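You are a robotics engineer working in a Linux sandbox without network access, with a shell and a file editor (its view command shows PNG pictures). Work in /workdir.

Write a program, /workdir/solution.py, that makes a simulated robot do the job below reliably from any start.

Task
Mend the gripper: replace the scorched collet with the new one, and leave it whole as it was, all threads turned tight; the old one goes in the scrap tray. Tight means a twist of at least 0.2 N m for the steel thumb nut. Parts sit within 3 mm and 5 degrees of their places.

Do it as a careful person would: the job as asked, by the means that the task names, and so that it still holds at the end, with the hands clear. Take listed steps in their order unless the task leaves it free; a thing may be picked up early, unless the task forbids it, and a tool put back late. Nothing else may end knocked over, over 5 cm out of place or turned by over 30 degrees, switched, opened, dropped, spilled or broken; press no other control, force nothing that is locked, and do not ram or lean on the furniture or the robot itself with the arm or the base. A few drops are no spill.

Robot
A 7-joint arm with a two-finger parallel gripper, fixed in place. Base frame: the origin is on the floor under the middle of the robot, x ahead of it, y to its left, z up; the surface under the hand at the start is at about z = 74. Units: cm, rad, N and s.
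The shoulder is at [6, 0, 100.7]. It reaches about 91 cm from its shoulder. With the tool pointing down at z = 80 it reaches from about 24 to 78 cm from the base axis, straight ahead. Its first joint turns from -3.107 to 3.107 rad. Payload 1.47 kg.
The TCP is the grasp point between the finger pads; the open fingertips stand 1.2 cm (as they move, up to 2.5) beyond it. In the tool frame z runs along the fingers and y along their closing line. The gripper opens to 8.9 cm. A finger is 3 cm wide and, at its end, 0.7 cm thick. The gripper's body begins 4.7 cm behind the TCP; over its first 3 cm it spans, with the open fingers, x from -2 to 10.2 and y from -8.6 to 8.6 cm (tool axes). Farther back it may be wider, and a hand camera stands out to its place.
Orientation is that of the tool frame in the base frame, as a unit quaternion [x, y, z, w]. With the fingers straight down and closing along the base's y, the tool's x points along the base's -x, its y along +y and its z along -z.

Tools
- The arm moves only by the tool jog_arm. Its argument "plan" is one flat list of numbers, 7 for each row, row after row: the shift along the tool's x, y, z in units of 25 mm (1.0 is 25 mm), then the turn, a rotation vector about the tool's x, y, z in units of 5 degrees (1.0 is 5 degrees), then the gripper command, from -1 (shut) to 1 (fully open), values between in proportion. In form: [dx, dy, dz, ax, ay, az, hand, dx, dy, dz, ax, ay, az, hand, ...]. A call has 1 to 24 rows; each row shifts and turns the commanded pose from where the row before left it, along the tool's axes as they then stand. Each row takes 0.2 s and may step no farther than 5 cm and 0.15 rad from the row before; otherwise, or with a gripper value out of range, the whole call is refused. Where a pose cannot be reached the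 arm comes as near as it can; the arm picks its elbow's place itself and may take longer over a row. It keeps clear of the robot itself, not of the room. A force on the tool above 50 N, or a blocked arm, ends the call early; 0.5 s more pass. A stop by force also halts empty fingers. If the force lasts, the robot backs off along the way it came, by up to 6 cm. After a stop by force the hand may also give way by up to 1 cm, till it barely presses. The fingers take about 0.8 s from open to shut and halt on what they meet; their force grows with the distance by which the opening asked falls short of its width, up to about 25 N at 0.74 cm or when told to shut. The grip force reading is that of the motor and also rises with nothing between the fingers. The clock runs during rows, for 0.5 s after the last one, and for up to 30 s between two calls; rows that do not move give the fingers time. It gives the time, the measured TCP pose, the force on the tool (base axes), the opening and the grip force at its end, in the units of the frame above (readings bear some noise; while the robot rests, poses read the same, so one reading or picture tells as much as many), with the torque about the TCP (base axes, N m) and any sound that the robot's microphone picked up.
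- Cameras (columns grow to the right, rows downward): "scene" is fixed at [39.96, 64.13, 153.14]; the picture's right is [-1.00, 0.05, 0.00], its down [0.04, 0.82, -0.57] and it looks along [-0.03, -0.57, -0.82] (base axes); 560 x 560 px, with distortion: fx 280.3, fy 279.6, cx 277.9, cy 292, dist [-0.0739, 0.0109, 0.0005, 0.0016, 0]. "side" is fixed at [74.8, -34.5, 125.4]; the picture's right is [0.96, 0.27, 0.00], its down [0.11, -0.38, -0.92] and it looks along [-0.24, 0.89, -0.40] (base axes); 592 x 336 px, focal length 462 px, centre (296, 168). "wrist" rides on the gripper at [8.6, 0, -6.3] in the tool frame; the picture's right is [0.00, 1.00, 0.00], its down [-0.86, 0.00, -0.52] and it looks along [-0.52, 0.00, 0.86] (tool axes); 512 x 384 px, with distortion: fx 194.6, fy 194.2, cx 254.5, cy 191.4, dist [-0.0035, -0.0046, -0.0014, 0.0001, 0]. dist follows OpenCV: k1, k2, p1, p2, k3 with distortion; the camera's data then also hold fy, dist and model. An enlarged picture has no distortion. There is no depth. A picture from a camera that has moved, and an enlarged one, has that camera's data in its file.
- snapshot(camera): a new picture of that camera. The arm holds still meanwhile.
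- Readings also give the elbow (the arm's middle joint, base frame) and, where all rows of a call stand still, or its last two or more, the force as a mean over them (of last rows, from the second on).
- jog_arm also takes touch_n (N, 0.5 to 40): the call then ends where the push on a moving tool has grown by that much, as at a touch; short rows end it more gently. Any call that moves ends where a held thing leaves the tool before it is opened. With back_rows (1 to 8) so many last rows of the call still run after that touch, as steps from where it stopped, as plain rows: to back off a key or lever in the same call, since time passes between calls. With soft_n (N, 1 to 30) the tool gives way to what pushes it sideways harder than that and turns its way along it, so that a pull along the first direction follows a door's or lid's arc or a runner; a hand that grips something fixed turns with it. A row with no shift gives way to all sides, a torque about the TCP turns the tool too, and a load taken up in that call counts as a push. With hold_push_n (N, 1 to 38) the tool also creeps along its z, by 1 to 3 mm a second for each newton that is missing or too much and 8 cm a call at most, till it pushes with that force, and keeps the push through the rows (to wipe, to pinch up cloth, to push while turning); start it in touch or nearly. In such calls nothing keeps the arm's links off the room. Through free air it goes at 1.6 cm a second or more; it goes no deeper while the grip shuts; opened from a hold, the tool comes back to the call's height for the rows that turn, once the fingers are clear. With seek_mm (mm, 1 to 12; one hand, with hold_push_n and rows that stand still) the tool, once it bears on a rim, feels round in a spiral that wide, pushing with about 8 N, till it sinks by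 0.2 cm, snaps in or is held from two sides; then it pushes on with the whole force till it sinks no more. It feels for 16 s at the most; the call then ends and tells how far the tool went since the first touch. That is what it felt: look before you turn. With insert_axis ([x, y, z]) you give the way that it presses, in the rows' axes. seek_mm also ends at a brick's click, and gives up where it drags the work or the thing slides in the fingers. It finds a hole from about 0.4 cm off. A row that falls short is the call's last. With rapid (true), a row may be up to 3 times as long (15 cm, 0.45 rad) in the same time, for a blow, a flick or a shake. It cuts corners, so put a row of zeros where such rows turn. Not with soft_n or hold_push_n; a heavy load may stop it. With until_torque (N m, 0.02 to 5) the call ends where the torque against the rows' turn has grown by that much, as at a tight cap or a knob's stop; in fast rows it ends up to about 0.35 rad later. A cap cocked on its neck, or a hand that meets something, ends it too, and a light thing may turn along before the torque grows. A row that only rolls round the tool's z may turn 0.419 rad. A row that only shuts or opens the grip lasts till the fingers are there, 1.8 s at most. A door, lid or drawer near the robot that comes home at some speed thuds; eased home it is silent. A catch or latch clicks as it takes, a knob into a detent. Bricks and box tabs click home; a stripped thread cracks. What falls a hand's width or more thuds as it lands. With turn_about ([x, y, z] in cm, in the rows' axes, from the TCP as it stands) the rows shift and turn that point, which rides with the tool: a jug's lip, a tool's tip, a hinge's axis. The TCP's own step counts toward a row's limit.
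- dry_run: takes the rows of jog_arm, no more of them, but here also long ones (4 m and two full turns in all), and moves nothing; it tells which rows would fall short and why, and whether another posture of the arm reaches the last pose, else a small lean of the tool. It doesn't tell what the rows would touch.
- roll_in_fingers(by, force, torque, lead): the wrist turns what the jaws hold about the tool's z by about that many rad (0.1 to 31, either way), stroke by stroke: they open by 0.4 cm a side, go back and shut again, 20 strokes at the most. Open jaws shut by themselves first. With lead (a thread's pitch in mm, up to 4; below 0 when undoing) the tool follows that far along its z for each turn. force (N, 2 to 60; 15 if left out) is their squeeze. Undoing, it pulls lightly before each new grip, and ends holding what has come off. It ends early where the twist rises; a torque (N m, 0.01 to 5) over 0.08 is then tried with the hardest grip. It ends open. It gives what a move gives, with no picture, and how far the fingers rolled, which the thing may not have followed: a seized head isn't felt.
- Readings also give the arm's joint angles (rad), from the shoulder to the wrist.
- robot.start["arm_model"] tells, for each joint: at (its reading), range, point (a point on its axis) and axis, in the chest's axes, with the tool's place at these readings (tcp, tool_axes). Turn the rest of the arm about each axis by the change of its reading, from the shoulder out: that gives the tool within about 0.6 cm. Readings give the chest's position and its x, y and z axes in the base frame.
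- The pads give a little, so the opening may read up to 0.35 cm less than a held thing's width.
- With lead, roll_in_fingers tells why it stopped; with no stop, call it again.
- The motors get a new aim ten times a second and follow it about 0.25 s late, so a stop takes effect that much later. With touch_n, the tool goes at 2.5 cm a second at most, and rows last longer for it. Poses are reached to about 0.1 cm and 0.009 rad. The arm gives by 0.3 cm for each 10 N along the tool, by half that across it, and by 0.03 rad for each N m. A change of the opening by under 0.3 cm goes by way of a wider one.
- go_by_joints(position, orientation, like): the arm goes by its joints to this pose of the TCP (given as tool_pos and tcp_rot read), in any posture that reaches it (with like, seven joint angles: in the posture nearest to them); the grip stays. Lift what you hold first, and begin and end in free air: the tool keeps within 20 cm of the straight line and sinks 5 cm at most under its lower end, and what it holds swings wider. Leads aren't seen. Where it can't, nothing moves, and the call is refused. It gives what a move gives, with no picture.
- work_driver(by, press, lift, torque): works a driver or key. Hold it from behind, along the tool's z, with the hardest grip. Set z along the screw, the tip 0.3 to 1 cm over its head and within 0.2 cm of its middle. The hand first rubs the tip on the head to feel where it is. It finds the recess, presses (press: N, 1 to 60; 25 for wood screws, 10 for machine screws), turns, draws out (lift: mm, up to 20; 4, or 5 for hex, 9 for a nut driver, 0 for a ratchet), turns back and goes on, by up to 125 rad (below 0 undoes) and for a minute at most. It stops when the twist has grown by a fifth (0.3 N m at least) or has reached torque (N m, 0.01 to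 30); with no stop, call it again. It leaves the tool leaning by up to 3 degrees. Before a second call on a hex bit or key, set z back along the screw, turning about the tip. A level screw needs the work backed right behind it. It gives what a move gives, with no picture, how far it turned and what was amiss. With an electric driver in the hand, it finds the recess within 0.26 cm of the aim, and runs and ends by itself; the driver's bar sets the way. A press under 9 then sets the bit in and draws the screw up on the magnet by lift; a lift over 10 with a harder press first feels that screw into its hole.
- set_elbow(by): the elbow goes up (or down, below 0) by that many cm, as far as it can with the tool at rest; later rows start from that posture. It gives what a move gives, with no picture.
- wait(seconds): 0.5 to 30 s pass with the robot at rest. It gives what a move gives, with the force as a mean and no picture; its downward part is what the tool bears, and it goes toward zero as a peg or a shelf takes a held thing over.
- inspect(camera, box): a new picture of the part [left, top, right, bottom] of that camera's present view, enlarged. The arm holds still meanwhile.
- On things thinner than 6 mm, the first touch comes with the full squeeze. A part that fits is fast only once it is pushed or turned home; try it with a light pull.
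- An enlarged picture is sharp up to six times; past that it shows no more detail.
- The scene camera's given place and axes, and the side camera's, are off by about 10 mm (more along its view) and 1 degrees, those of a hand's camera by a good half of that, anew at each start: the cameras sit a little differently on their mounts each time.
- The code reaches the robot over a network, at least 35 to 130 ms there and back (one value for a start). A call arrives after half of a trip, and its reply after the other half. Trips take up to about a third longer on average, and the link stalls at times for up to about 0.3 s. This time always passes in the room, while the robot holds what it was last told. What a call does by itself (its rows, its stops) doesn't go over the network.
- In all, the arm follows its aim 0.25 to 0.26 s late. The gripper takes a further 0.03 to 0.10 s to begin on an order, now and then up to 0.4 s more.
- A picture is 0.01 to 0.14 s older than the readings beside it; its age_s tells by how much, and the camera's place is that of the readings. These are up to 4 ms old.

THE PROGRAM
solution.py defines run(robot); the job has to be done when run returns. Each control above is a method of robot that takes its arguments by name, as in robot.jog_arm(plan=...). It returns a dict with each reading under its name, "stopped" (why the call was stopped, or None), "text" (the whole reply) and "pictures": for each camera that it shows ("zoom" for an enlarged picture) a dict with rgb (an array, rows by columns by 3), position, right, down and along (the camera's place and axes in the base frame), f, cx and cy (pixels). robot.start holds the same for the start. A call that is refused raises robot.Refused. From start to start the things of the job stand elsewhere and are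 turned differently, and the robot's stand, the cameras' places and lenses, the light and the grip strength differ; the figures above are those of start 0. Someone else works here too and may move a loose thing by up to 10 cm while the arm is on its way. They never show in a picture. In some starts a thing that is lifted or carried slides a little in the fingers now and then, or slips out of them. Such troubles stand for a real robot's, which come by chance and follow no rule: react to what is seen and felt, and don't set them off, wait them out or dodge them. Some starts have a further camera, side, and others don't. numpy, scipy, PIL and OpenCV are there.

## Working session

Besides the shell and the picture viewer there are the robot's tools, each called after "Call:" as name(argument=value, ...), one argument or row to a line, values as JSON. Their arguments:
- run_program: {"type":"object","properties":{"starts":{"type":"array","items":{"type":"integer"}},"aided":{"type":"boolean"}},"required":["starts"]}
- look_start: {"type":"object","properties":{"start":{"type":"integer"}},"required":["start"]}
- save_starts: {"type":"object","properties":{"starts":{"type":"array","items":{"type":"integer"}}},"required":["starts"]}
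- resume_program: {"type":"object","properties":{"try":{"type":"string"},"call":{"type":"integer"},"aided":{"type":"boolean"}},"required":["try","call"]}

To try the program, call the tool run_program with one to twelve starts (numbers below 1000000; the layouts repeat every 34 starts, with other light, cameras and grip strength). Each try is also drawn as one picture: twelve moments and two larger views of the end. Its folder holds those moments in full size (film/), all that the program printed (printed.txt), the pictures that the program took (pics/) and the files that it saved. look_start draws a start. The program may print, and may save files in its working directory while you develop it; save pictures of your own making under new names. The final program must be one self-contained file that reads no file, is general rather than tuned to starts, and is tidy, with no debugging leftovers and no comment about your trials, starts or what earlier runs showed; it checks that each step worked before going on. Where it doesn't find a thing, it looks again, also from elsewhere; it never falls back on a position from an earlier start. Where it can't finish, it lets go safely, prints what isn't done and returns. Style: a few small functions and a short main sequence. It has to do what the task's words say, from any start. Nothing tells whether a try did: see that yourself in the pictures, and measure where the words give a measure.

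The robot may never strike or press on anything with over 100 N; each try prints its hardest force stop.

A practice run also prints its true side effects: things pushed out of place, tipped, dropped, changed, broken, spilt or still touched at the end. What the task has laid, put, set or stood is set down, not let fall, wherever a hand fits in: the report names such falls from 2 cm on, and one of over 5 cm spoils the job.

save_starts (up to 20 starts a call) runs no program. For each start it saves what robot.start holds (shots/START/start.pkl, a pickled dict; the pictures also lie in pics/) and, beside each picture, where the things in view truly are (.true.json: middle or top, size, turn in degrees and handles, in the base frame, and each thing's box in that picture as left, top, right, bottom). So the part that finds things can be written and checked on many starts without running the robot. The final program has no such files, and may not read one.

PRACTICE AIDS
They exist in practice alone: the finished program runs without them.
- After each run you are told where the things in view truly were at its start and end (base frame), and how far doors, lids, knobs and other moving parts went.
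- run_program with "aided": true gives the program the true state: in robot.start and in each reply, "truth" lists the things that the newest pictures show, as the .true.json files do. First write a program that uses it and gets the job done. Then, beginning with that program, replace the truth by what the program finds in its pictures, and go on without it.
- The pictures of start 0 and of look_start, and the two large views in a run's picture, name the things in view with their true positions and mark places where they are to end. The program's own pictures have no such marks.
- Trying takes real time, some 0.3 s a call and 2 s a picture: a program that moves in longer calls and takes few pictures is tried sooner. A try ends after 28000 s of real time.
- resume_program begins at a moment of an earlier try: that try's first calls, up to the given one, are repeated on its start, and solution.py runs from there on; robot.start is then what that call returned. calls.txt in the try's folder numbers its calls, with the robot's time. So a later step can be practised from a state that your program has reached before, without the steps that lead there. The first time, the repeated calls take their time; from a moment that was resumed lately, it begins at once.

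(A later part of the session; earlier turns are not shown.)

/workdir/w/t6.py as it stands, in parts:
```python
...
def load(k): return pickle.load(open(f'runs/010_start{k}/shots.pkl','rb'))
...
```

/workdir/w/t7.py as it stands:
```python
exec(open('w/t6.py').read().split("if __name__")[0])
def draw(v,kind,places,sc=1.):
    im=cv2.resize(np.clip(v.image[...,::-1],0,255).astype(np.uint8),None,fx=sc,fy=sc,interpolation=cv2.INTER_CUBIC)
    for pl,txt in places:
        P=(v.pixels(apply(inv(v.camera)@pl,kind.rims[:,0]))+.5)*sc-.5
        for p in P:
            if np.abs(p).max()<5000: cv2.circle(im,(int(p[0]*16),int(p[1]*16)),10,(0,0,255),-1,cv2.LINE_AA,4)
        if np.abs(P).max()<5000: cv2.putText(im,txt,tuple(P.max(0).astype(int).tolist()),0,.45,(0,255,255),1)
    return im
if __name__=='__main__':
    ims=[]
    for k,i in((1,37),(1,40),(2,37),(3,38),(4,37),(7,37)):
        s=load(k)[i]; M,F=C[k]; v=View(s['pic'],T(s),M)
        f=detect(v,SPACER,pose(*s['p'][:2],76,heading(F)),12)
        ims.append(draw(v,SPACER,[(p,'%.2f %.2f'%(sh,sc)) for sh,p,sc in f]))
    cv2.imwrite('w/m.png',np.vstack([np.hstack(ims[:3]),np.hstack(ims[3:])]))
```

```bash
cd /workdir; ls; ls src w runs; cat src/a_geo.py; cat src/b_see.py
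```

```text
__pycache__
pics
runs
shots
solution.py
src
start0
w
runs:
003_start0
004_start0
005_start0
006_start0
007_start0
007_start5
008_start5
009_start5
010_start1
010_start2
010_start3
010_start4
010_start6
010_start7

src:
a_geo.py
b_see.py

w:
aided.py
cal010.pkl
lib.py
m.png
m2.png
m_0.png
m_5.png
m_scene.png
m_side.png
m_wrist.png
mont.py
ms.py
summ.py
t1.py
t2.py
t3.py
t4.py
t5.py
t6.py
t7.py
t8.py
vis0.py
vis1.py
"""Replaces the scorched collet of a cell gripper. Lengths are in cm, angles in rad.

Poses are 4x4 matrices in the base frame. A part's frame lies in the middle of its top face, z up, x along it.
"""
from dataclasses import dataclass
from itertools import product

import cv2
import numpy as np
from numpy.linalg import inv, norm
from scipy.spatial.transform import Rotation


class Trouble(Exception):
    """A step can't be done."""


class Slipped(Exception):
    """A part has left the fingers."""


# ---------------------------------------------------------------- geometry

def pose(x=0., y=0., z=0., yaw=0., pitch=0., roll=0.):
    result = np.eye(4)
    result[:3, :3] = Rotation.from_euler('ZYX', [yaw, pitch, roll]).as_matrix()
    result[:3, 3] = x, y, z
    return result


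def apply(frame, points):
    return points @ frame[:3, :3].T + frame[:3, 3]


def raised(frame, by):
    return pose(z=by) @ frame


def heading(frame):
    return np.arctan2(frame[1, 0], frame[0, 0])


def apart(a, b):
    """The distance between two poses, seen from above."""
    return norm(a[:2, 3] - b[:2, 3])


def wrap(angle):
    return (angle + np.pi) % (2 * np.pi) - np.pi


def ring(radius, x=0., z=0., hole=False):
    """A round rim, as rows of (point, outward normal)."""
    angles = np.linspace(0, 2 * np.pi, 36, endpoint=False)
    out = np.c_[np.cos(angles), np.sin(angles), 0 * angles]
    return np.stack([out * radius + [x, 0, z], -out if hole else out], 1)


def oblong(length, width, x=0., step=0.4):
    """A rectangular rim, as rows of (point, outward normal)."""
    rows = []
    for side in (-1, 1):
        rows += [[(x + s, side * width / 2, 0), (0, side, 0)] for s in np.arange((step - length) / 2, length / 2, step)]
        rows += [[(x + side * length / 2, s, 0), (side, 0, 0)] for s in np.arange((step - width) / 2, width / 2, step)]
    return np.array(rows)


# ---------------------------------------------------------------- the things of the job

@dataclass
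class Kind:
    name: str
    size: tuple          # length, width, height
    rims: np.ndarray     # edges of the top face
    face: np.ndarray     # points on the top face
    colour: str
    grip: float = 0.     # height of the fingertips over the foot when it is gripped
    wall: float = 0.     # depth of the side walls that can't be told from the top face

    @property
    def round(self):
        return self.size[0] == self.size[1]


PINS, STUDS = (-5.4, -1.8, 1.8, 5.4), (-8.8, 8.8)
PIN_TOP, STUD_TOP, COLLET_TOP = 7.3, 11.1, 9.8    # over the bench
PLATE_RIMS = np.vstack([oblong(20.5, 4.8)] + [ring(1.5, x, hole=True) for x in PINS])
COLLET_RIMS = np.vstack([ring(1.19), ring(0.93, hole=True)])
NUT_RIMS = np.vstack([ring(1.32), ring(0.34, hole=True)])

NUT = Kind('thumb nut', (2.7, 2.7, 1.5), NUT_RIMS, ring(0.85), 'light', 0.15)
SPACER = Kind('spacer', (1.6, 1.6, 2.), np.vstack([ring(0.77), ring(0.44, hole=True)]), ring(0.6), 'light', 0.3)
STRIPPER = Kind('stripper plate', (20.5, 4.8, 0.8), PLATE_RIMS, oblong(16, 3.9), 'dark', 0.1, 0.8)
KEEPER = Kind('keeper plate', (20.5, 4.8, 0.8), PLATE_RIMS, oblong(16, 3.9), 'light', 0.1, 0.8)
NEW_COLLET = Kind('new collet', (2.6, 2.6, 4.), COLLET_RIMS, ring(1.06), 'yellow', 1.3)
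OLD_COLLET = Kind('scorched collet', (2.6, 2.6, 4.), COLLET_RIMS, ring(1.06), 'dark', 1.3)
TRAY = Kind('scrap tray', (13., 10., 3.), oblong(13, 10), oblong(10, 7), 'red')
COLLET_ROW = Kind('row of collets', (20.5, 4.8, COLLET_TOP),
                  np.vstack([ring(r, x) for x in PINS for r in (1.19, 0.93)]),
                  np.vstack([ring(1.06, x) for x in PINS]), 'yellow')


# ---------------------------------------------------------------- seeing

class View:
    """A picture of the hand camera, with the pose of the tool and that of the camera on the tool."""

    def __init__(self, picture, tool, mount):
        self.image = cv2.GaussianBlur(picture['rgb'].astype(np.float32), (0, 0), 0.8)
        self.focus, self.centre = picture['f'], np.array([picture['cx'], picture['cy']])
        self.tool, self.mount = tool, mount
        shades = np.log(self.image[::8, ::8].reshape(-1, 3) + 8)
        green = shades[:, 1] - shades[:, 0]
        self.bench = np.median(shades[green >= np.percentile(green, 60)], axis=0)

    @property
    def camera(self):
        return self.tool @ self.mount

    def pixels(self, points):
        """Projects points that are given in the camera's frame."""
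        return self.focus * points[..., :2] / np.maximum(points[..., 2:], 0.1) + self.centre

    def sample(self, pixels):
        pixels = pixels.astype(np.float32)
        return cv2.remap(self.image, pixels[..., 0], pixels[..., 1], cv2.INTER_CUBIC, borderMode=cv2.BORDER_REPLICATE)

    def shows(self, pixels):
        return ((pixels > 2) & (pixels < np.array(self.image.shape[1::-1]) - 3)).all(-1)

    def flat(self, plane, cells, step):
        """The picture laid on a plane (rows go with y), in log colours against the bench's, and where it covers it."""
        x, y = np.meshgrid(*[np.arange(-n, n + 1) * step for n in cells])
        pixels = self.pixels(apply(inv(self.camera) @ plane, np.dstack([x, y, 0 * x])))
        return np.log(np.maximum(self.sample(pixels), 0) + 8) - self.bench, self.shows(pixels)

    def edges(self, frame, rims, reach):
        """The picture's edges within reach (px) of the rims of a thing whose frame the camera sees so."""
        points = apply(frame, rims[:, 0])
        at = self.pixels(points)
        along = self.pixels(points + 0.01 * np.cross(rims[:, 1], [0, 0, 1]) @ frame[:3, :3].T) - at
        across = along[:, ::-1] * [1, -1] / (norm(along, axis=1, keepdims=True) + 1e-12)
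        steps = np.arange(-reach - 1, reach + 1.1, 0.5)
        profile = np.log(np.maximum(self.sample(at[:, None] + steps[:, None] * across[:, None]), 0) + 40)
        slope = norm(profile[:, 2:] - profile[:, :-2], axis=2)
        left, mid, right, steps = slope[:, :-2], slope[:, 1:-1], slope[:, 2:], steps[2:-2]
        merit = ((mid > left) & (mid >= right)) * np.sqrt(mid) * np.exp(-0.5 * (steps / reach) ** 2)
        best = np.arange(len(at)), merit.argmax(1)
        offset = steps[best[1]] + 0.25 * (left - right)[best] / np.minimum((left - 2 * mid + right)[best], -1e-6)
        weight = np.clip(mid[best] / 0.06, 0, 1) * (merit[best] > 0) * self.shows(at)
        return at + np.clip(offset, -reach, reach)[:, None] * across, across, weight


def colours(flat, covered):
    """The colour classes of a flat picture."""
    red, green, blue = np.moveaxis(flat, 2, 0)
    red, blue, light = red - green, blue - green, (red + green + blue) / 3
    vivid = (blue < -0.3) | (red > 0.35)
    return {'bench': covered & (np.hypot(red, blue) < 0.05) & (abs(light) < 0.45),
            'yellow': (blue < -0.3) & (red < -blue) & (green > -0.8),
            'red': (red > 0.35) & (blue > -0.15),
            'dark': light < -0.3, 'light': ~vivid & (light > -0.4)}


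def stencil(points, values, step):
    """A filter kernel that averages the values at these points."""
    cells = np.round(points / step).astype(int)
    half = abs(cells).max(0)
    kernel = np.zeros(2 * half[::-1] + 1, np.float32)
    np.add.at(kernel, (cells[:, 1] + half[1], cells[:, 0] + half[0]), values / len(points))
    return kernel


def match(view, kind, plane, spread, yaws=(0.,), step=0.1, coloured=True, count=4):
    """The places of a plane, within spread (x, y) of its middle, most like the kind's top face: (score, pose)."""
    inner = np.ceil(np.array(spread) / step).astype(int)
    margin = int(norm(kind.rims[:, 0], axis=1).max() / step) + 3
    flat, covered = view.flat(plane, inner + margin, step)
    if not covered.any():
        return []
    slope = cv2.Sobel(flat, -1, 1, 0) + 1j * cv2.Sobel(flat, -1, 0, 1)
    field = (slope ** 2).sum(2) / ((abs(slope) ** 2).sum(2) + 0.1) * covered
    tint = (colours(flat, covered)[kind.colour] if coloured else covered).astype(np.float32)
    scores = []
    for yaw in yaws:
        rims, face = (apply(pose(yaw=yaw), rows) for rows in (kind.rims, kind.face[:, 0]))
        normal = (rims[:, 1, 0] + 1j * rims[:, 1, 1]) ** 2
        score = sum(cv2.filter2D(part(field), -1, stencil(rims[:, 0, :2], part(normal), step))
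                    for part in (np.real, np.imag))
        score *= cv2.filter2D(tint, -1, stencil(face[:, :2], 1., step))
        scores.append(score[margin:-margin, margin:-margin])
    best, turn = np.max(scores, 0), np.argmax(scores, 0)
    found = []
    for _ in range(count):
        row, column = np.unravel_index(best.argmax(), best.shape)
        shift = (np.array([column, row]) - inner) * step
        found.append((best[row, column], plane @ pose(*shift, yaw=yaws[turn[row, column]])))
        cv2.circle(best, (int(column), int(row)), int(kind.size[1] / 2 / step), -1., -1)
    return found


def fit(views, rims, frames, spread, reaches, first=None):
    """The values x, each about within its spread, with which rims seen at frames(x) lie on the views' edges.

    The edges are first sought at the frames `first`, if given. Also gives the share of the rims that were seen.
    """
    def project(values):
        return np.vstack([view.pixels(apply(frame, rims[:, 0])) for view, frame in zip(views, frames(values * spread))])

    x, unit = np.zeros(len(spread)), np.eye(len(spread))
    for reach in reaches:
        found = [view.edges(frame, rims, reach) for view, frame in zip(views, first or frames(x * spread))]
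        (edge, across, weight), first = map(np.concatenate, zip(*found)), None
        at = project(x)
        miss = ((at - edge) * across).sum(1)
        slopes = np.stack([((project(x + 1e-3 * row) - at) * across).sum(1) * 1e3 for row in unit], 1)
        trust = weight
        for _ in range(8):
            change = -np.linalg.solve(slopes.T @ (slopes * trust[:, None]) + unit, slopes.T @ (trust * miss) + x)
            left = miss + slopes @ change
            trust = weight / (1 + (4 * left / reach) ** 2)
        x += change
    return x * spread, np.mean(weight * (abs(left) < 1))


def refine(view, kind, guess, spread):
    """Fits a part's pose, which may differ from the guess by the spread (x, y, z, yaw, pitch, roll)."""
    seen = inv(view.camera) @ guess
    rims = kind.rims.copy()
    rims[((inv(seen)[:3, 3] - rims[:, 0]) * rims[:, 1]).sum(1) > 0, 0, 2] -= kind.wall
    x, share = fit([view], rims, lambda values: [seen @ pose(*values)], np.array(spread), (5, 3, 2, 2))
    return guess @ pose(*x), share


def detect(view, kind, plane, spread):
    """The parts of a kind whose tops lie in a level plane, within spread of its middle: (share seen, pose)."""
    step = 0.1 if kind.round else 0.2
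    yaws = [0.] if kind.round else np.arange(-np.pi / 2, np.pi / 2, 0.5 / kind.size[0])
    found = []
    for score, guess in match(view, kind, plane, (spread, spread), yaws, step):
        if score > 0.2:
            place, share = refine(view, kind, guess, [0.3, 0.3, 0.02, 0 if kind.round else 0.03, 0, 0])
            found.append((share, place, score))
    return found


def measure(view, kind, guess, slide, tilt):
    """The pose of a part between the fingers, which may have slid and tilted by about so much: (share seen, pose)."""
    planes = [guess @ pose(z=z, pitch=pitch)
              for z, pitch in product(np.linspace(-slide, slide, 5), np.linspace(-tilt, tilt, 5))]
    best = max((match(view, kind, plane, (slide + 0.5, 0.2), step=0.05 if kind.round else 0.1, coloured=False, count=1)[0]
                for plane in planes), key=lambda found: found[0])
    place, share = refine(view, kind, best[1], [0.3, 0.1, 0.3, 0.003, 0.1, 0.003])
    return share, place, best[0]
```

```bash
cd /workdir; cat w/lib.py; cat w/aided.py
```

```text
import numpy as np, cv2, pickle
from scipy.spatial.transform import Rotation as Rot
SHOULDER=np.array([6,0,100.7]); UP=np.array([0,0,1.])
def tool_rot(yaw,pitch=0.):
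    return Rot.from_euler('ZYX',[yaw,pitch,np.pi]).as_matrix()
def wrap(a): return (a+np.pi)%(2*np.pi)-np.pi
def azimuth(p): return np.arctan2(p[1]-SHOULDER[1],p[0]-SHOULDER[0])
def tip(w): return np.sqrt(5.5**2-(w/2-.89)**2)-3.0
def reach_left(p,R):
    d=p-24.7*R[:,2]-SHOULDER
    ax=d@R[:,2]
    return 64.9-np.hypot(ax,np.sqrt(d@d-ax*ax)-7.6)
LOG=None
def log(*a):
    global LOG
    if LOG is None: LOG=open('log.txt','w')
    print(*a,file=LOG,flush=True)
def show(r,tag=''):
    R=Rot.from_quat(r['tcp_rot']).as_matrix()
    ex={k:v for k,v in r.items() if k not in('text','pictures','truth','chest position','chest axes','t','tool_pos','tcp_rot','contact_force','torque','gripper_width','grasp_force','joint angles','elbow',"joints allow a turn about the tool's z of",'mean force') and v}
    log(tag,r['t'],r['tool_pos'],'yaw %.1f tilt %.1f %.1f'%(np.degrees(np.arctan2(R[1,0],R[0,0])),np.degrees(R[0,2]),np.degrees(R[1,2])),'F',r.get('mean force',r['contact_force']),'Tz',r['torque'][2],'w',r['gripper_width'],r['grasp_force'],'q',r['joint angles'][2],r['joint angles'][6],ex or '')
class Arm:
    def __init__(s,robot):
        s.r=robot; s.track=True; s.grip=1.0 if robot.start['gripper_width']>6 else -1.; s.take(robot.start); s.sync()
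    def take(s,r):
        s.last=r; s.p=np.array(r['tool_pos'],float); s.R=Rot.from_quat(r['tcp_rot']).as_matrix(); s.w=r['gripper_width']
    def sync(s): s.cp,s.cR=s.p.copy(),s.R.copy()
    @property
    def yaw(s):
        az=azimuth(s.p); return az+wrap(np.arctan2(s.R[0,1],-s.R[1,1])-az)
    @property
    def pitch(s): return np.arctan2(-s.R[2,0],-s.R[2,2])
    def send(s,poses,tag='',**kw):
        for i in range(0,len(poses),24):
            plan=[]
            for p,R,g in poses[i:i+24]:
                plan+=[*(s.cR.T@(p-s.cp)/2.5),*(Rot.from_matrix(s.cR.T@R).as_rotvec(degrees=True)/5),g]
                s.cp,s.cR,s.grip=p,R,g
            r=s.r.jog_arm(plan=[float(round(v,5)) for v in plan],**kw); s.take(r)
            show(r,'  %s err %s'%(tag,(s.p-s.cp).round(2)))
            if not r['stopped'] and np.linalg.norm(s.p-s.cp)<.5 and s.track and len(plan)>7 and not any(np.abs(plan[-7:-1])>1e-6): s.cp=s.cp+.3*(s.p-s.cp)
            if r['stopped'] or any('out of reach' in k for k in r):
                s.sync(); return False
        return True
    def line(s,p,yaw=None,pitch=None,step=3.,rest=1,**kw):
        p=np.array(p,float)
        y0=s.yaw; y0=y0+wrap(np.arctan2(s.cR[0,1],-s.cR[1,1])-y0); t0=np.arctan2(-s.cR[2,0],-s.cR[2,2])
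        yaw=y0 if yaw is None else azimuth(p)+wrap(yaw-azimuth(p)); pitch=t0 if pitch is None else pitch
        n=int(max(1,np.ceil(np.linalg.norm(p-s.cp)/step),np.ceil(np.hypot(yaw-y0,pitch-t0)/0.12)))
        P=[(s.cp+(p-s.cp)*k,tool_rot(y0+(yaw-y0)*k,t0+(pitch-t0)*k),s.grip) for k in np.arange(1,n+1)/n]
        return s.send(P+P[-1:]*rest,**kw)
    def exact(s,p,yaw=None,pitch=None,tol=0.05):
        p=np.array(p,float)
        s.line(p,yaw,pitch,rest=2)
    def jaws(s,w):
        g=-1. if w<=0 else min(1.,w/8.87*2-1)
        s.send([(s.cp,s.cR,g)]*2,tag='jaws')
    def spin(s,by,rise=0.,rate=0.4,**kw):
        n=int(np.ceil(abs(by)/rate))
        return s.send([(s.cp+UP*rise*k,s.cR@Rot.from_rotvec([0,0,by*k]).as_matrix(),s.grip) for k in np.arange(1,n+1)/n],tag='spin',**kw)
SHOTS=[]
def shot(a,tag,box=(0,0,512,384)):
    r=a.r.inspect(camera='wrist',box=list(box))
    pic=list(r['pictures'].values())[0]
    SHOTS.append(dict(tag=tag,pic=pic,p=a.p.copy(),R=a.R.copy(),cp=a.cp.copy(),cR=a.cR.copy(),w=a.w,truth=r.get('truth'),q=a.last['joint angles']))
    return r.get('truth',[])
def near(T,name,p):
    c=[t for t in T if t['name']==name]
    return min(c,key=lambda t:np.linalg.norm(np.array(t['centre'][:2])-p[:2])) if c else None
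NUT,BLACK,KEEPER,SPACER='steel thumb nut','black stripper plate','silver keeper plate','white spacer'
PART={NUT:(2.7,1.5,.15),BLACK:(4.8,.8,.1),KEEPER:(4.8,.8,.1),SPACER:(1.6,2.,.3),'scorched collet':(2.6,4,1.3),'new collet':(2.6,4,1.3)}
HAND=[160,180,352,324]; FULL=[0,0,512,384]
class Lost(Exception): pass
def over(a,p,yaw,pitch=0.,z=89.):
    if a.cp[2]<z-.5: a.line([*a.cp[:2],z],rest=0)
    a.line([*p[:2],z],yaw,pitch,step=4,rest=2)
def grasp(a,name,foot,yaw):
    w,h,lift=PART[name]
    over(a,foot,yaw)
    if foot[2]<75:
        a.grip=1.
        for k in range(3):
            a.line(foot+UP*11,rest=4)
            t=near(shot(a,'hover '+name,[128,100,384,292] if w<4 else FULL),name,foot) or near(shot(a,'wide'),name,foot)
            if t is None: overview(a,'missing'); raise Lost
            q=np.array([*t['centre'][:2],74.]); d=np.linalg.norm(q-foot); foot=q
            if w>4: yaw=yaw+wrap(2*(np.radians(t['yaw'])-yaw))/2
            if d<1: break
            log('EVENT moved',name,d,t); a.line(foot+UP*15,yaw)
        if t['tilt']>10: log('EVENT tilted',t); raise Lost
    a.jaws(w+1.6)
    g=foot+UP*(lift+tip(w))
    a.line(g+UP*min(h+.5,2.),yaw,0,rest=2)
    if not a.line(g,yaw,0,rest=2,touch_n=8): log('EVENT hit',name)
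    a.jaws(0)
def inhand(a,name,tag):
    if a.w<1:
        log('EVENT lost',name,tag,a.last['text']); a.r.wait(seconds=2); a.sync(); a.grip=1.
        a.line([*a.cp[:2],89.],rest=4); T=shot(a,'lost '+name); log('LOSTAT',a.p,[t for t in T if t['name']==name])
        T=overview(a,'lost '+name); log('LOSTAT',[t for t in T if t['name']==name]); raise Lost
    T=shot(a,tag+' '+name,HAND if PART[name][0]<4 else FULL); t=near(T,name,a.p)
    log('HAND',tag,name,a.w,t and (a.R.T@(t['centre']-a.p)).round(2),t and (t['yaw'],t['tilt']))
    return t
def lift(a,name):
    a.line([*a.cp[:2],89.],step=1.,touch_n=10); inhand(a,name,'lifted')
def touch(a,g,n=5):
    for k in range(3):
        z=a.p[2]
        if a.line(g,step=.12,touch_n=n) or abs(a.p[2]-z)<.08: return
def put(a,name,foot,yaw,top=None):
    w,h,lift=PART[name]
    over(a,foot,yaw); t=inhand(a,name,'carried')
    off=np.array(t['centre'])-a.p-UP*h/2
    g=foot-off
    if top:
        a.line(g+UP*(top-foot[2]+.3),yaw,0,rest=2)
        if not a.line(a.cp-UP*min(.9,top-foot[2]+.1),step=.15,touch_n=5): log('BLOCKED',name,(a.p-g).round(2))
    if a.cp[2]>g[2]+.5: a.line(g+UP*.4,touch_n=6 if top else 20,step=2,rest=0)
    if a.w<1: inhand(a,name,'lowering')
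    touch(a,g-UP*.3)
    log('PUT',name,(a.p-g).round(2))
def release(a,name):
    a.jaws(PART[name][0]+1.6); a.line([*a.cp[:2],89.],rest=0)
def overview(a,tag):
    az=azimuth(a.c); rad=np.array([np.cos(az),np.sin(az),0]); a.grip=1.
    a.line([*a.cp[:2],max(a.cp[2],89)],rest=0)
    a.line(a.c-rad*8+UP*104,az,-.5,rest=3); return shot(a,'over '+tag)
def unscrew(a,stud):
    az=azimuth(stud); over(a,stud,az-2.55); a.jaws(4.2)
    a.line(stud+UP*(.15+tip(2.7)),az-2.55,0,rest=2)
    for k in range(14):
        a.jaws(0); a.spin(-5.1,.065)
        if k>=7:
            z=a.cp.copy()
            if a.line(a.cp+UP*.9,step=.15,touch_n=6): log('OFF',k); return
            a.line(z)
        a.jaws(4.); a.spin(5.1)
def screw(a,stud):
    for k in range(14):
        if not a.spin(5.1,-.07,rate=.33,until_torque=.22):
            a.jaws(4); r=a.r.roll_in_fingers(by=5,lead=1,torque=.35); a.take(r); a.sync(); show(r,'ROLL')
            log('TIGHT',k,near(shot(a,'tight',HAND),NUT,stud))
            if r['stopped']: return
            a.line(a.cp,azimuth(stud)+2.55); a.jaws(0); continue
        a.jaws(4.); a.spin(-5.1); a.jaws(0)
def job(robot):
    a=Arm(robot); T=robot.start['truth']
    t=near(T,BLACK,a.p); a.c=c=np.array([*t['centre'][:2],0.]); yaw=np.radians(t['yaw'])
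    u=np.array([np.cos(yaw),np.sin(yaw),0]); n=np.cross(UP,u); az=azimuth(c); rad=np.array([np.cos(az),np.sin(az),0])
    old=np.array([*near(T,'scorched collet',c)['centre'][:2],79.8])
    a.line(a.p+UP*.1,azimuth(a.p)+2.2*np.sign(a.yaw-azimuth(a.p)))
    R=tool_rot(az,-.5); p=c-rad*8+UP*104
    a.take(robot.go_by_joints(position=list(p),orientation=list(Rot.from_matrix(R).as_quat()),like=[az,.2,0,1.2,0,1.2,0])); a.sync()
    T=T+overview(a,'first')
    new=np.array(near(T,'new collet',c)['centre']); tray=near(T,'scrap tray',c); log('NEW',new,'TRAY',tray)
    a.track=False
    for y,pt in ((0,-.5),(0,-.2),(.8,-.5),(1.57,-.5),(1.57,0),(2.5,0),(2.5,.25),(-.8,-.4),(-1.57,-.5),(-1.57,0),(-2.5,0),(-2.5,.25)):
        R=tool_rot(az+y,pt); p=c+UP*83.8-R@np.array([1.5,0,12.])
        while reach_left(p,R)<1: p=p-rad*.5
        a.line(p,az+y,pt,rest=4); shot(a,'cal',[96,30,416,270])
    a.track=True
    cand=[c+u*x+n*y for x,y in((-14,-21),(-7,-21),(0,-21),(7,-21),(14,-21),(21,-21),(-21,-21))]
    small=[q+UP*74 for q in cand if np.linalg.norm((q-new)[:2])>7][:5]
    studs=[c-u*8.8,c+u*8.8]
    sb=c-n*12-u*9+UP*74; sk=c-n*12+u*13+UP*74
    def move(name,src,dst,top=None,y=yaw,got=False):
        try:
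            if not got: grasp(a,name,src,yaw)
            lift(a,name); put(a,name,dst,y,top)
            if name==NUT and top: screw(a,dst)
            release(a,name)
        except Lost: log('GAVE UP',name)
    q=new-UP*2
    if reach_left(q+UP*15,tool_rot(az))<1 or (new-c)@n>0:
        an=azimuth(q)
        for pt in np.arange(-.3,-1,-.1):
            R=tool_rot(an,pt); g=q+UP*2.8-R[:,2]*1.7
            if min(reach_left(g,R),reach_left(g+UP*13,R))>1.5: break
        a.line(g+UP*13-R[:,2]*3,an,pt,rest=3); t=near(shot(a,'newfar',[128,100,384,292]),'new collet',q) or near(shot(a,'wide'),'new collet',q)
        d=np.array(t['centre'])-new
        if np.linalg.norm(d)>1: log('EVENT moved new',d,t); q=q+d; g=g+d
        a.jaws(4.5); a.line(g+UP*5,an,pt);a.line(g,an,pt,rest=2,touch_n=8); a.jaws(0)
        try:
            a.line(g+UP*13); inhand(a,'new collet','tilted'); d=small[4]; a.line([*(g+d-q)[:2],90]); inhand(a,'new collet','tilted2'); a.line(g+d-q+UP*.4); touch(a,g+d-q-UP*.4); a.jaws(5); a.line(a.cp+UP*8)
        except Lost: pass
    else: move('new collet',q,small[4])
    for i in(0,1):
        unscrew(a,studs[i]+UP*83.8); move(NUT,None,small[3*i],got=True)
    for name,src,dst in((BLACK,c+UP*83,sb),(SPACER,studs[0]+UP*81,small[1]),(SPACER,studs[1]+UP*81,small[2]),(KEEPER,c+UP*80.2,sk),('scorched collet',old,np.array([*tray['centre'][:2],74.4]))):
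        move(name,src,dst)
    overview(a,'apart')
    for name,src,dst,top in(('new collet',small[4],old,81.3),(KEEPER,sk,c+UP*80.2,85.1),(SPACER,small[1],studs[0]+UP*81,85.1),(SPACER,small[2],studs[1]+UP*81,85.1),(BLACK,sb,c+UP*83,85.1)):
        move(name,src,dst,top)
    for i in(0,1):
        move(NUT,small[3*i],studs[i]+UP*84.5,85.1,azimuth(studs[i])+2.55)
    overview(a,'end')
def run(robot):
    try: job(robot)
    finally: pickle.dump(SHOTS,open('shots.pkl','wb'))
```

View /workdir/start0/pics/000_scene.png

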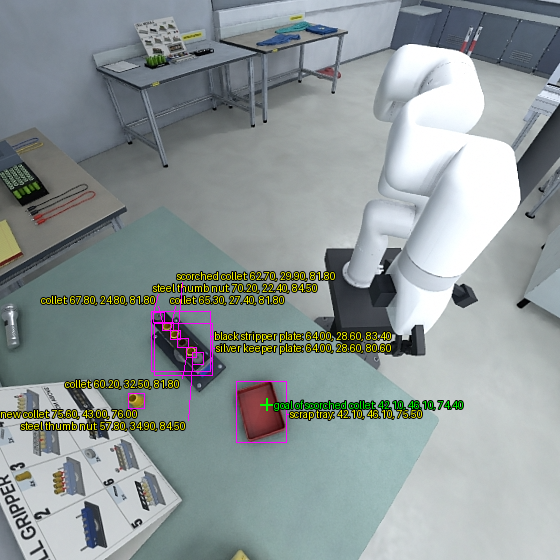

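```bash
cd /workdir; cat w/t5.py; echo ------; cat w/t6.py; echo -----; cat w/t8.py; echo ----; cat w/ms.py; cat w/mont.py; ls runs/010_start1; cat shots/0/pics/000_scene.true.json | head -c 3000
```

```text
from vis1 import *
# top views of parts at high resolution, with calibrated mount
def calib(S):
    t=[t for t in S[0]['truth'] if t['name']=='black stripper plate'][0]
    c=np.array([*t['centre'][:2],83.8]); yaw=np.radians(t['yaw'])
    S=S[1:13]; V=[View(s['pic']) for s in S]
    M=inv(pose(S[0]['p'],S[0]['R']))@V[0].T
    G0=np.vstack([ring(x*3.6,r,0) for x in(-1.5,-.5,.5,1.5) for r in (.93,1.195)]+[ring(x*8.8,r,1.455) for x in(-1,1) for r in (1.32,.336)])
    Ts=[pose(s['p'],s['R'])@M for s in S]
    def model(x):
        G=apply(pose(c+x[6:9],Rot.from_euler('z',yaw+x[9]).as_matrix()),G0)
        return [apply(inv(T@delta(x[:6])),G) for T in Ts]
    x,r,w=fit(V,model,np.zeros(10),np.r_[.4,.4,.8,[.01]*3,[.2]*3,.01],(24,16,12,8,4,3,2,2))
    print(x,np.median(np.abs(r[w>0])))
    return M@delta(x[:6]),pose(c+x[6:9],Rot.from_euler('z',yaw+x[9]).as_matrix())
if __name__=='__main__':
    C={k:calib(load(f'runs/010_start{k}')) for k in (1,2,3,4,6,7)}
    pickle.dump(C,open('w/cal010.pkl','wb'))
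    rows=[]
    for k in (2,3,6,7):
        S=load(f'runs/010_start{k}'); M,F=C[k]; ims=[]
        for tag in('hover white spacer','lifted white spacer','hover steel thumb nut','lifted steel thumb nut','hover new collet','carried new collet','carried scorched collet'):
            s=[s for s in S if s['tag']==tag]
            if not s: ims.append(np.zeros((240,240,3),np.uint8)); continue
            s=s[-1]; v=View(s['pic']); t=min([t for t in s['truth'] if t['name'] in tag and t['name']!='collet'],key=lambda t:np.linalg.norm(t['centre']-s['p']))
            g=np.stack(np.meshgrid(np.arange(-2,2,1/60),np.arange(2,-2,-1/60)),-1); P=np.dstack([g,g[...,0]*0])
            uv=v.px(apply(inv(pose(s['p'],s['R'])@M)@pose([*t['centre'][:2],t['foot_top_z'][1]],s['R']@np.diag([1,-1,-1])),P)).astype(np.float32)
            ims.append(cv2.remap(v.rgb,uv[...,0],uv[...,1],cv2.INTER_CUBIC)[...,::-1])
        rows.append(np.hstack(ims))
    cv2.imwrite('w/m.png',np.vstack(rows))
------
import pickle,glob,time,sys
exec(open('src/a_geo.py').read()); exec(open('src/b_see.py').read())
np.set_printoptions(suppress=True,precision=2,linewidth=170)
C=pickle.load(open('w/cal010.pkl','rb'))
K={'steel thumb nut':NUT,'white spacer':SPACER,'black stripper plate':STRIPPER,'silver keeper plate':KEEPER,'new collet':NEW_COLLET,'scorched collet':OLD_COLLET,'scrap tray':TRAY}
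def T(s):
    t=np.eye(4); t[:3,:3]=s['R']; t[:3,3]=s['p']; return t
def load(k): return pickle.load(open(f'runs/010_start{k}/shots.pkl','rb'))
def tpose(t): return pose(*t['centre'][:2],t['foot_top_z'][1],np.radians(t['yaw']))
if __name__=='__main__':
  for k in (1,2,3,4,6,7):
    S=load(k); M,F=C[k]
    for i,s in enumerate(S):
        w,*name=s['tag'].split(); name=' '.join(name)
        if w=='hover':
            v=View(s['pic'],T(s),M); kind=K[name]; t0=time.time()
            f=detect(v,kind,pose(*s['p'][:2],74+kind.size[2],heading(F)),12)
            tr=[tpose(t) for t in s['truth'] if t['name']==name]
            print(k,i,name,'%.1fs'%(time.time()-t0),' | '.join('%.2f %.2f d=%.2f'%(sh,sc,min(apart(p,q) for q in tr))+('' if kind.round else ' y%.1f'%np.degrees(heading(p))) for sh,p,sc in f))
-----
exec(open('w/t7.py').read().split("if __name__=='__main__':\n    ims")[0])
import re
FLIP=pose(roll=np.pi)
res={}
for k in (1,2,3,4,6,7):
    S=load(k); M,F=C[k]; L=open(f'runs/010_start{k}/log.txt').read().split('\n')
    closes=[]; last=None
    for l in L:
        if l.startswith('  jaws'): last=np.array(eval(re.findall(r'\[[^\]]*\]',l)[1]))
        if l.startswith('HAND lifted'): closes.append(last)
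    j=0; hov=None
    for i,s in enumerate(S):
        w,*name=s['tag'].split(); name=' '.join(name)
        if w not in('hover','lifted','carried'): continue
        v=View(s['pic'],T(s),M); kind=K[name]
        if w=='hover':
            hov=detect(v,kind,pose(*s['p'][:2],74+kind.size[2],heading(F)),2.5)[0][1]; continue
        if w=='lifted':
            c=closes[j]; j+=1; exp=None
            if hov is not None and c[2]<79: exp=s['R'].T@(hov[:3,3]-c)
            hov=None
        z0=(np.sqrt(5.5**2-(kind.size[1]/2-.89)**2)-3.0)+kind.grip-kind.size[2]
        t0=time.time(); sh,pl,sc=measure(v,kind,T(s)@pose(z=z0)@FLIP,.5,.15); G=inv(T(s))@pl
        e=Rot=Rotation.from_matrix((G@FLIP)[:3,:3]).as_euler('ZYX',degrees=True)
        res.setdefault(name,[]).append('%d %d %-7s %.1fs sh %.2f sc %.2f'%(k,i,w,time.time()-t0,sh,sc)+f' G {G[:3,3]-[0,0,z0]} pitch {e[1]:.2f}'+(f'   diff {G[:3,3]-exp}' if exp is not None else ''))
for n,r in res.items(): print(n); print('\n'.join(r))
----
import pickle,sys,cv2,numpy as np,glob
S=pickle.load(open(glob.glob(sys.argv[1]+'/shots*.pkl')[0],'rb'))
cols=int(sys.argv[2]); sc=float(sys.argv[3]); idx=eval(sys.argv[4]) if len(sys.argv)>4 else range(len(S))
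ims=[]
for i in idx:
    s=S[i]; im=np.ascontiguousarray(s['pic']['rgb'][...,::-1]); im=cv2.resize(im,(int(512*sc),int(384*sc)),interpolation=cv2.INTER_AREA)
    cv2.putText(im,f"{i} {s['tag']}",(3,14),0,0.45,(0,255,255),1); ims.append(im)
while len(ims)%cols: ims.append(ims[0]*0)
cv2.imwrite('w/m.png',np.vstack([np.hstack(ims[i:i+cols]) for i in range(0,len(ims),cols)]))
import cv2,numpy as np,sys
# usage: mont.py out cols scale files...
out,cols,sc=sys.argv[1],int(sys.argv[2]),float(sys.argv[3])
ims=[]
for f in sys.argv[4:]:
    im=cv2.imread(f)
    if 'wrist' in f and False: im=im[::-1,::-1]
    im=cv2.resize(im,None,fx=sc,fy=sc,interpolation=cv2.INTER_CUBIC if sc>1 else cv2.INTER_AREA)
    cv2.putText(im,'/'.join(f.split('/')[-3::2]),(3,14),0,0.45,(0,255,255),1)
    ims.append(im)
H=max(i.shape[0] for i in ims);W=max(i.shape[1] for i in ims)
rows=-(-len(ims)//cols)
M=np.zeros((rows*H,cols*W,3),np.uint8)
for k,im in enumerate(ims):
    M[k//cols*H:k//cols*H+im.shape[0],k%cols*W:k%cols*W+im.shape[1]]=im
cv2.imwrite(out,M)
calls.txt
film
film.png
log.txt
pics
printed.txt
shots.pkl
solution.py
{"time_s": 0.0, "things": [{"name": "collet", "centre": [60.2, 32.5, 81.8], "size": [3.3, 3.3, 4.0], "yaw": -45.0, "tilt": 0, "foot_top_z": [79.8, 83.8], "box": [186, 347, 196, 357]}, {"name": "new collet", "centre": [75.6, 43.0, 76.0], "size": [3.3, 3.3, 4.0], "yaw": -157.0, "tilt": 0, "foot_top_z": [74.0, 78.0], "box": [128, 393, 144, 408]}, {"name": "collet", "centre": [65.3, 27.4, 81.8], "size": [3.3, 3.3, 4.0], "yaw": -45.0, "tilt": 0, "foot_top_z": [79.8, 83.8], "box": [170, 330, 180, 339]}, {"name": "collet", "centre": [67.8, 24.8, 81.8], "size": [3.3, 3.3, 4.0], "yaw": -45.0, "tilt": 0, "foot_top_z": [79.8, 83.8], "box": [162, 322, 173, 330]}, {"name": "silver keeper plate",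 "centre": [64.0, 28.6, 80.6], "size": [20.5, 4.8, 0.8], "yaw": -45.0, "tilt": 0, "foot_top_z": [80.2, 81.0], "box": [154, 323, 212, 375]}, {"name": "black stripper plate", "centre": [64.0, 28.6, 83.4], "size": [20.5, 4.8, 0.8], "yaw": -45.0, "tilt": 0, "foot_top_z": [83.0, 83.8], "box": [151, 311, 210, 371]}, {"name": "white spacer", "centre": [70.2, 22.4, 82.0], "size": [1.6, 1.6, 2.0], "yaw": -45.0, "tilt": 0, "foot_top_z": [81.0, 83.0]}, {"name": "steel thumb nut", "centre": [57.8, 34.9, 84.5], "size": [2.7, 2.7, 1.5], "yaw": -45.0, "tilt": 0, "foot_top_z": [83.8, 85.3], "box": [192, 352, 203, 364]}, {"name": "steel thumb nut", "centre": [70.2, 22.4, 84.5], "size": [2.7, 2.7, 1.5], "yaw": -45.0, "tilt": 0, "foot_top_z": [83.8, 85.3], "box": [153, 312, 164, 322]}, {"name": "scorched collet", "centre": [62.7, 29.9, 81.8], "size": [3.3, 3.3, 4.0], "yaw": -45.0, "tilt": 0, "foot_top_z": [79.8, 83.8], "box": [177, 338, 188, 347]}, {"name": "scrap", "top": [42.1, 46.1, 74.4], "size": [12.4, 9.4], "yaw": -74.0}, {"name": "scrap tray", "centre": [42.1, 46.1, 75.5], "size": [13.0, 10.0, 3.0], "yaw": -74.0, "tilt": 0, "foot_top_z": [74.0, 77.0], "box": [236, 381, 286, 442]}]}
```

```bash
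cd /workdir; cat > w/ov.py <<'E'
import pickle,cv2,numpy as np
ims=[]
for k in (1,2,3,4,6,7):
    S=pickle.load(open(f'runs/010_start{k}/shots.pkl','rb'))
    s=S[0]; im=np.ascontiguousarray(s['pic']['rgb'][...,::-1]); print(im.shape,s['pic']['f'],s['p'],s['pic']['position'],s['pic']['along'], s['pic'].keys())
    im=cv2.resize(im,(512,384),interpolation=cv2.INTER_AREA); cv2.putText(im,str(k),(3,14),0,0.5,(0,255,255),1); ims.append(im)
cv2.imwrite('w/m.png',np.vstack([np.hstack(ims[i:i+3]) for i in (0,3)]))
E
python3 w/ov.py; python3 - <<'E'
import pickle
s=pickle.load(open('/workdir/shots/0/start.pkl','rb'))
print(s.keys()); print({k:v for k,v in s['pictures']['wrist'].items() if k!='rgb'}); print(s['text'])
E
```

```text
(384, 512, 3) 183.5 [ 52.8  -12.87 104.02] [ 57.13 -14.05 113.73] [-0.0406  0.0048 -0.9991] dict_keys(['position', 'right', 'down', 'along', 'f', 'cx', 'cy', 'age_s', 'rgb'])
(384, 512, 3) 183.5 [ 56.85  25.09 104.  ] [ 60.87  27.1  113.71] [-0.0382 -0.0213 -0.9991] dict_keys(['position', 'right', 'down', 'along', 'f', 'cx', 'cy', 'age_s', 'rgb'])
(384, 512, 3) 183.5 [ 53.17 -21.65 104.06] [ 57.16 -23.55 113.78] [-0.032   0.0183 -0.9993] dict_keys(['position', 'right', 'down', 'along', 'f', 'cx', 'cy', 'age_s', 'rgb'])
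(384, 512, 3) 183.5 [ 53.59  28.11 103.97] [ 57.41  30.44 113.71] [-0.0325 -0.0213 -0.9993] dict_keys(['position', 'right', 'down', 'along', 'f', 'cx', 'cy', 'age_s', 'rgb'])
(384, 512, 3) 183.5 [ 50.74  37.65 104.09] [ 54.19  40.57 113.79] [-0.0275 -0.0332 -0.9991] dict_keys(['position', 'right', 'down', 'along', 'f', 'cx', 'cy', 'age_s', 'rgb'])
(384, 512, 3) 183.5 [ 53.01 -17.28 103.97] [ 57.28 -18.77 113.65] [-0.04    0.014  -0.9991] dict_keys(['position', 'right', 'down', 'along', 'f', 'cx', 'cy', 'age_s', 'rgb'])
dict_keys(['stopped', 'text', 't', 'tool_pos', 'tcp_rot', 'contact_force', 'torque', 'gripper_width', 'grasp_force', 'joint angles', 'elbow', 'chest position', 'chest axes', 'pictures', 'arm_model'])
{'position': array([ 10.33,  40.1 , 117.19]), 'right': array([0.001 , 1.    , 0.0014]), 'down': array([ 0.8553, -0.0015,  0.5183]), 'along': array([ 5.183e-01,  6.000e-04, -8.553e-01]), 'f': 194.6, 'cx': 254.5, 'cy': 191.4, 'fy': 194.2, 'dist': array([-0.0035, -0.0046, -0.0014,  0.0001,  0.    ]), 'model': 'radial', 'age_s': 0.038}
t: 0.0
tool_pos: [18.95, 40.18, 110.83]
tcp_rot: [0.0, 1.0, 0.0, 0.0]
contact_force: [-0.5, -0.4, 0.4]
torque: [0.03, -0.02, -0.01]
gripper_width: 8.87
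grasp_force: 0.2
joint angles: [1.25, -0.182, 0.009, 1.831, 0.002, 1.492, -1.885]
elbow: [5.98, -0.26, 130.66]
chest position: [0.0, 0.0, 100.69]
chest axes: [[1.0, 0.0, 0.0], [0.0, 1.0, 0.0], [0.0, 0.0, 1.0]]
```

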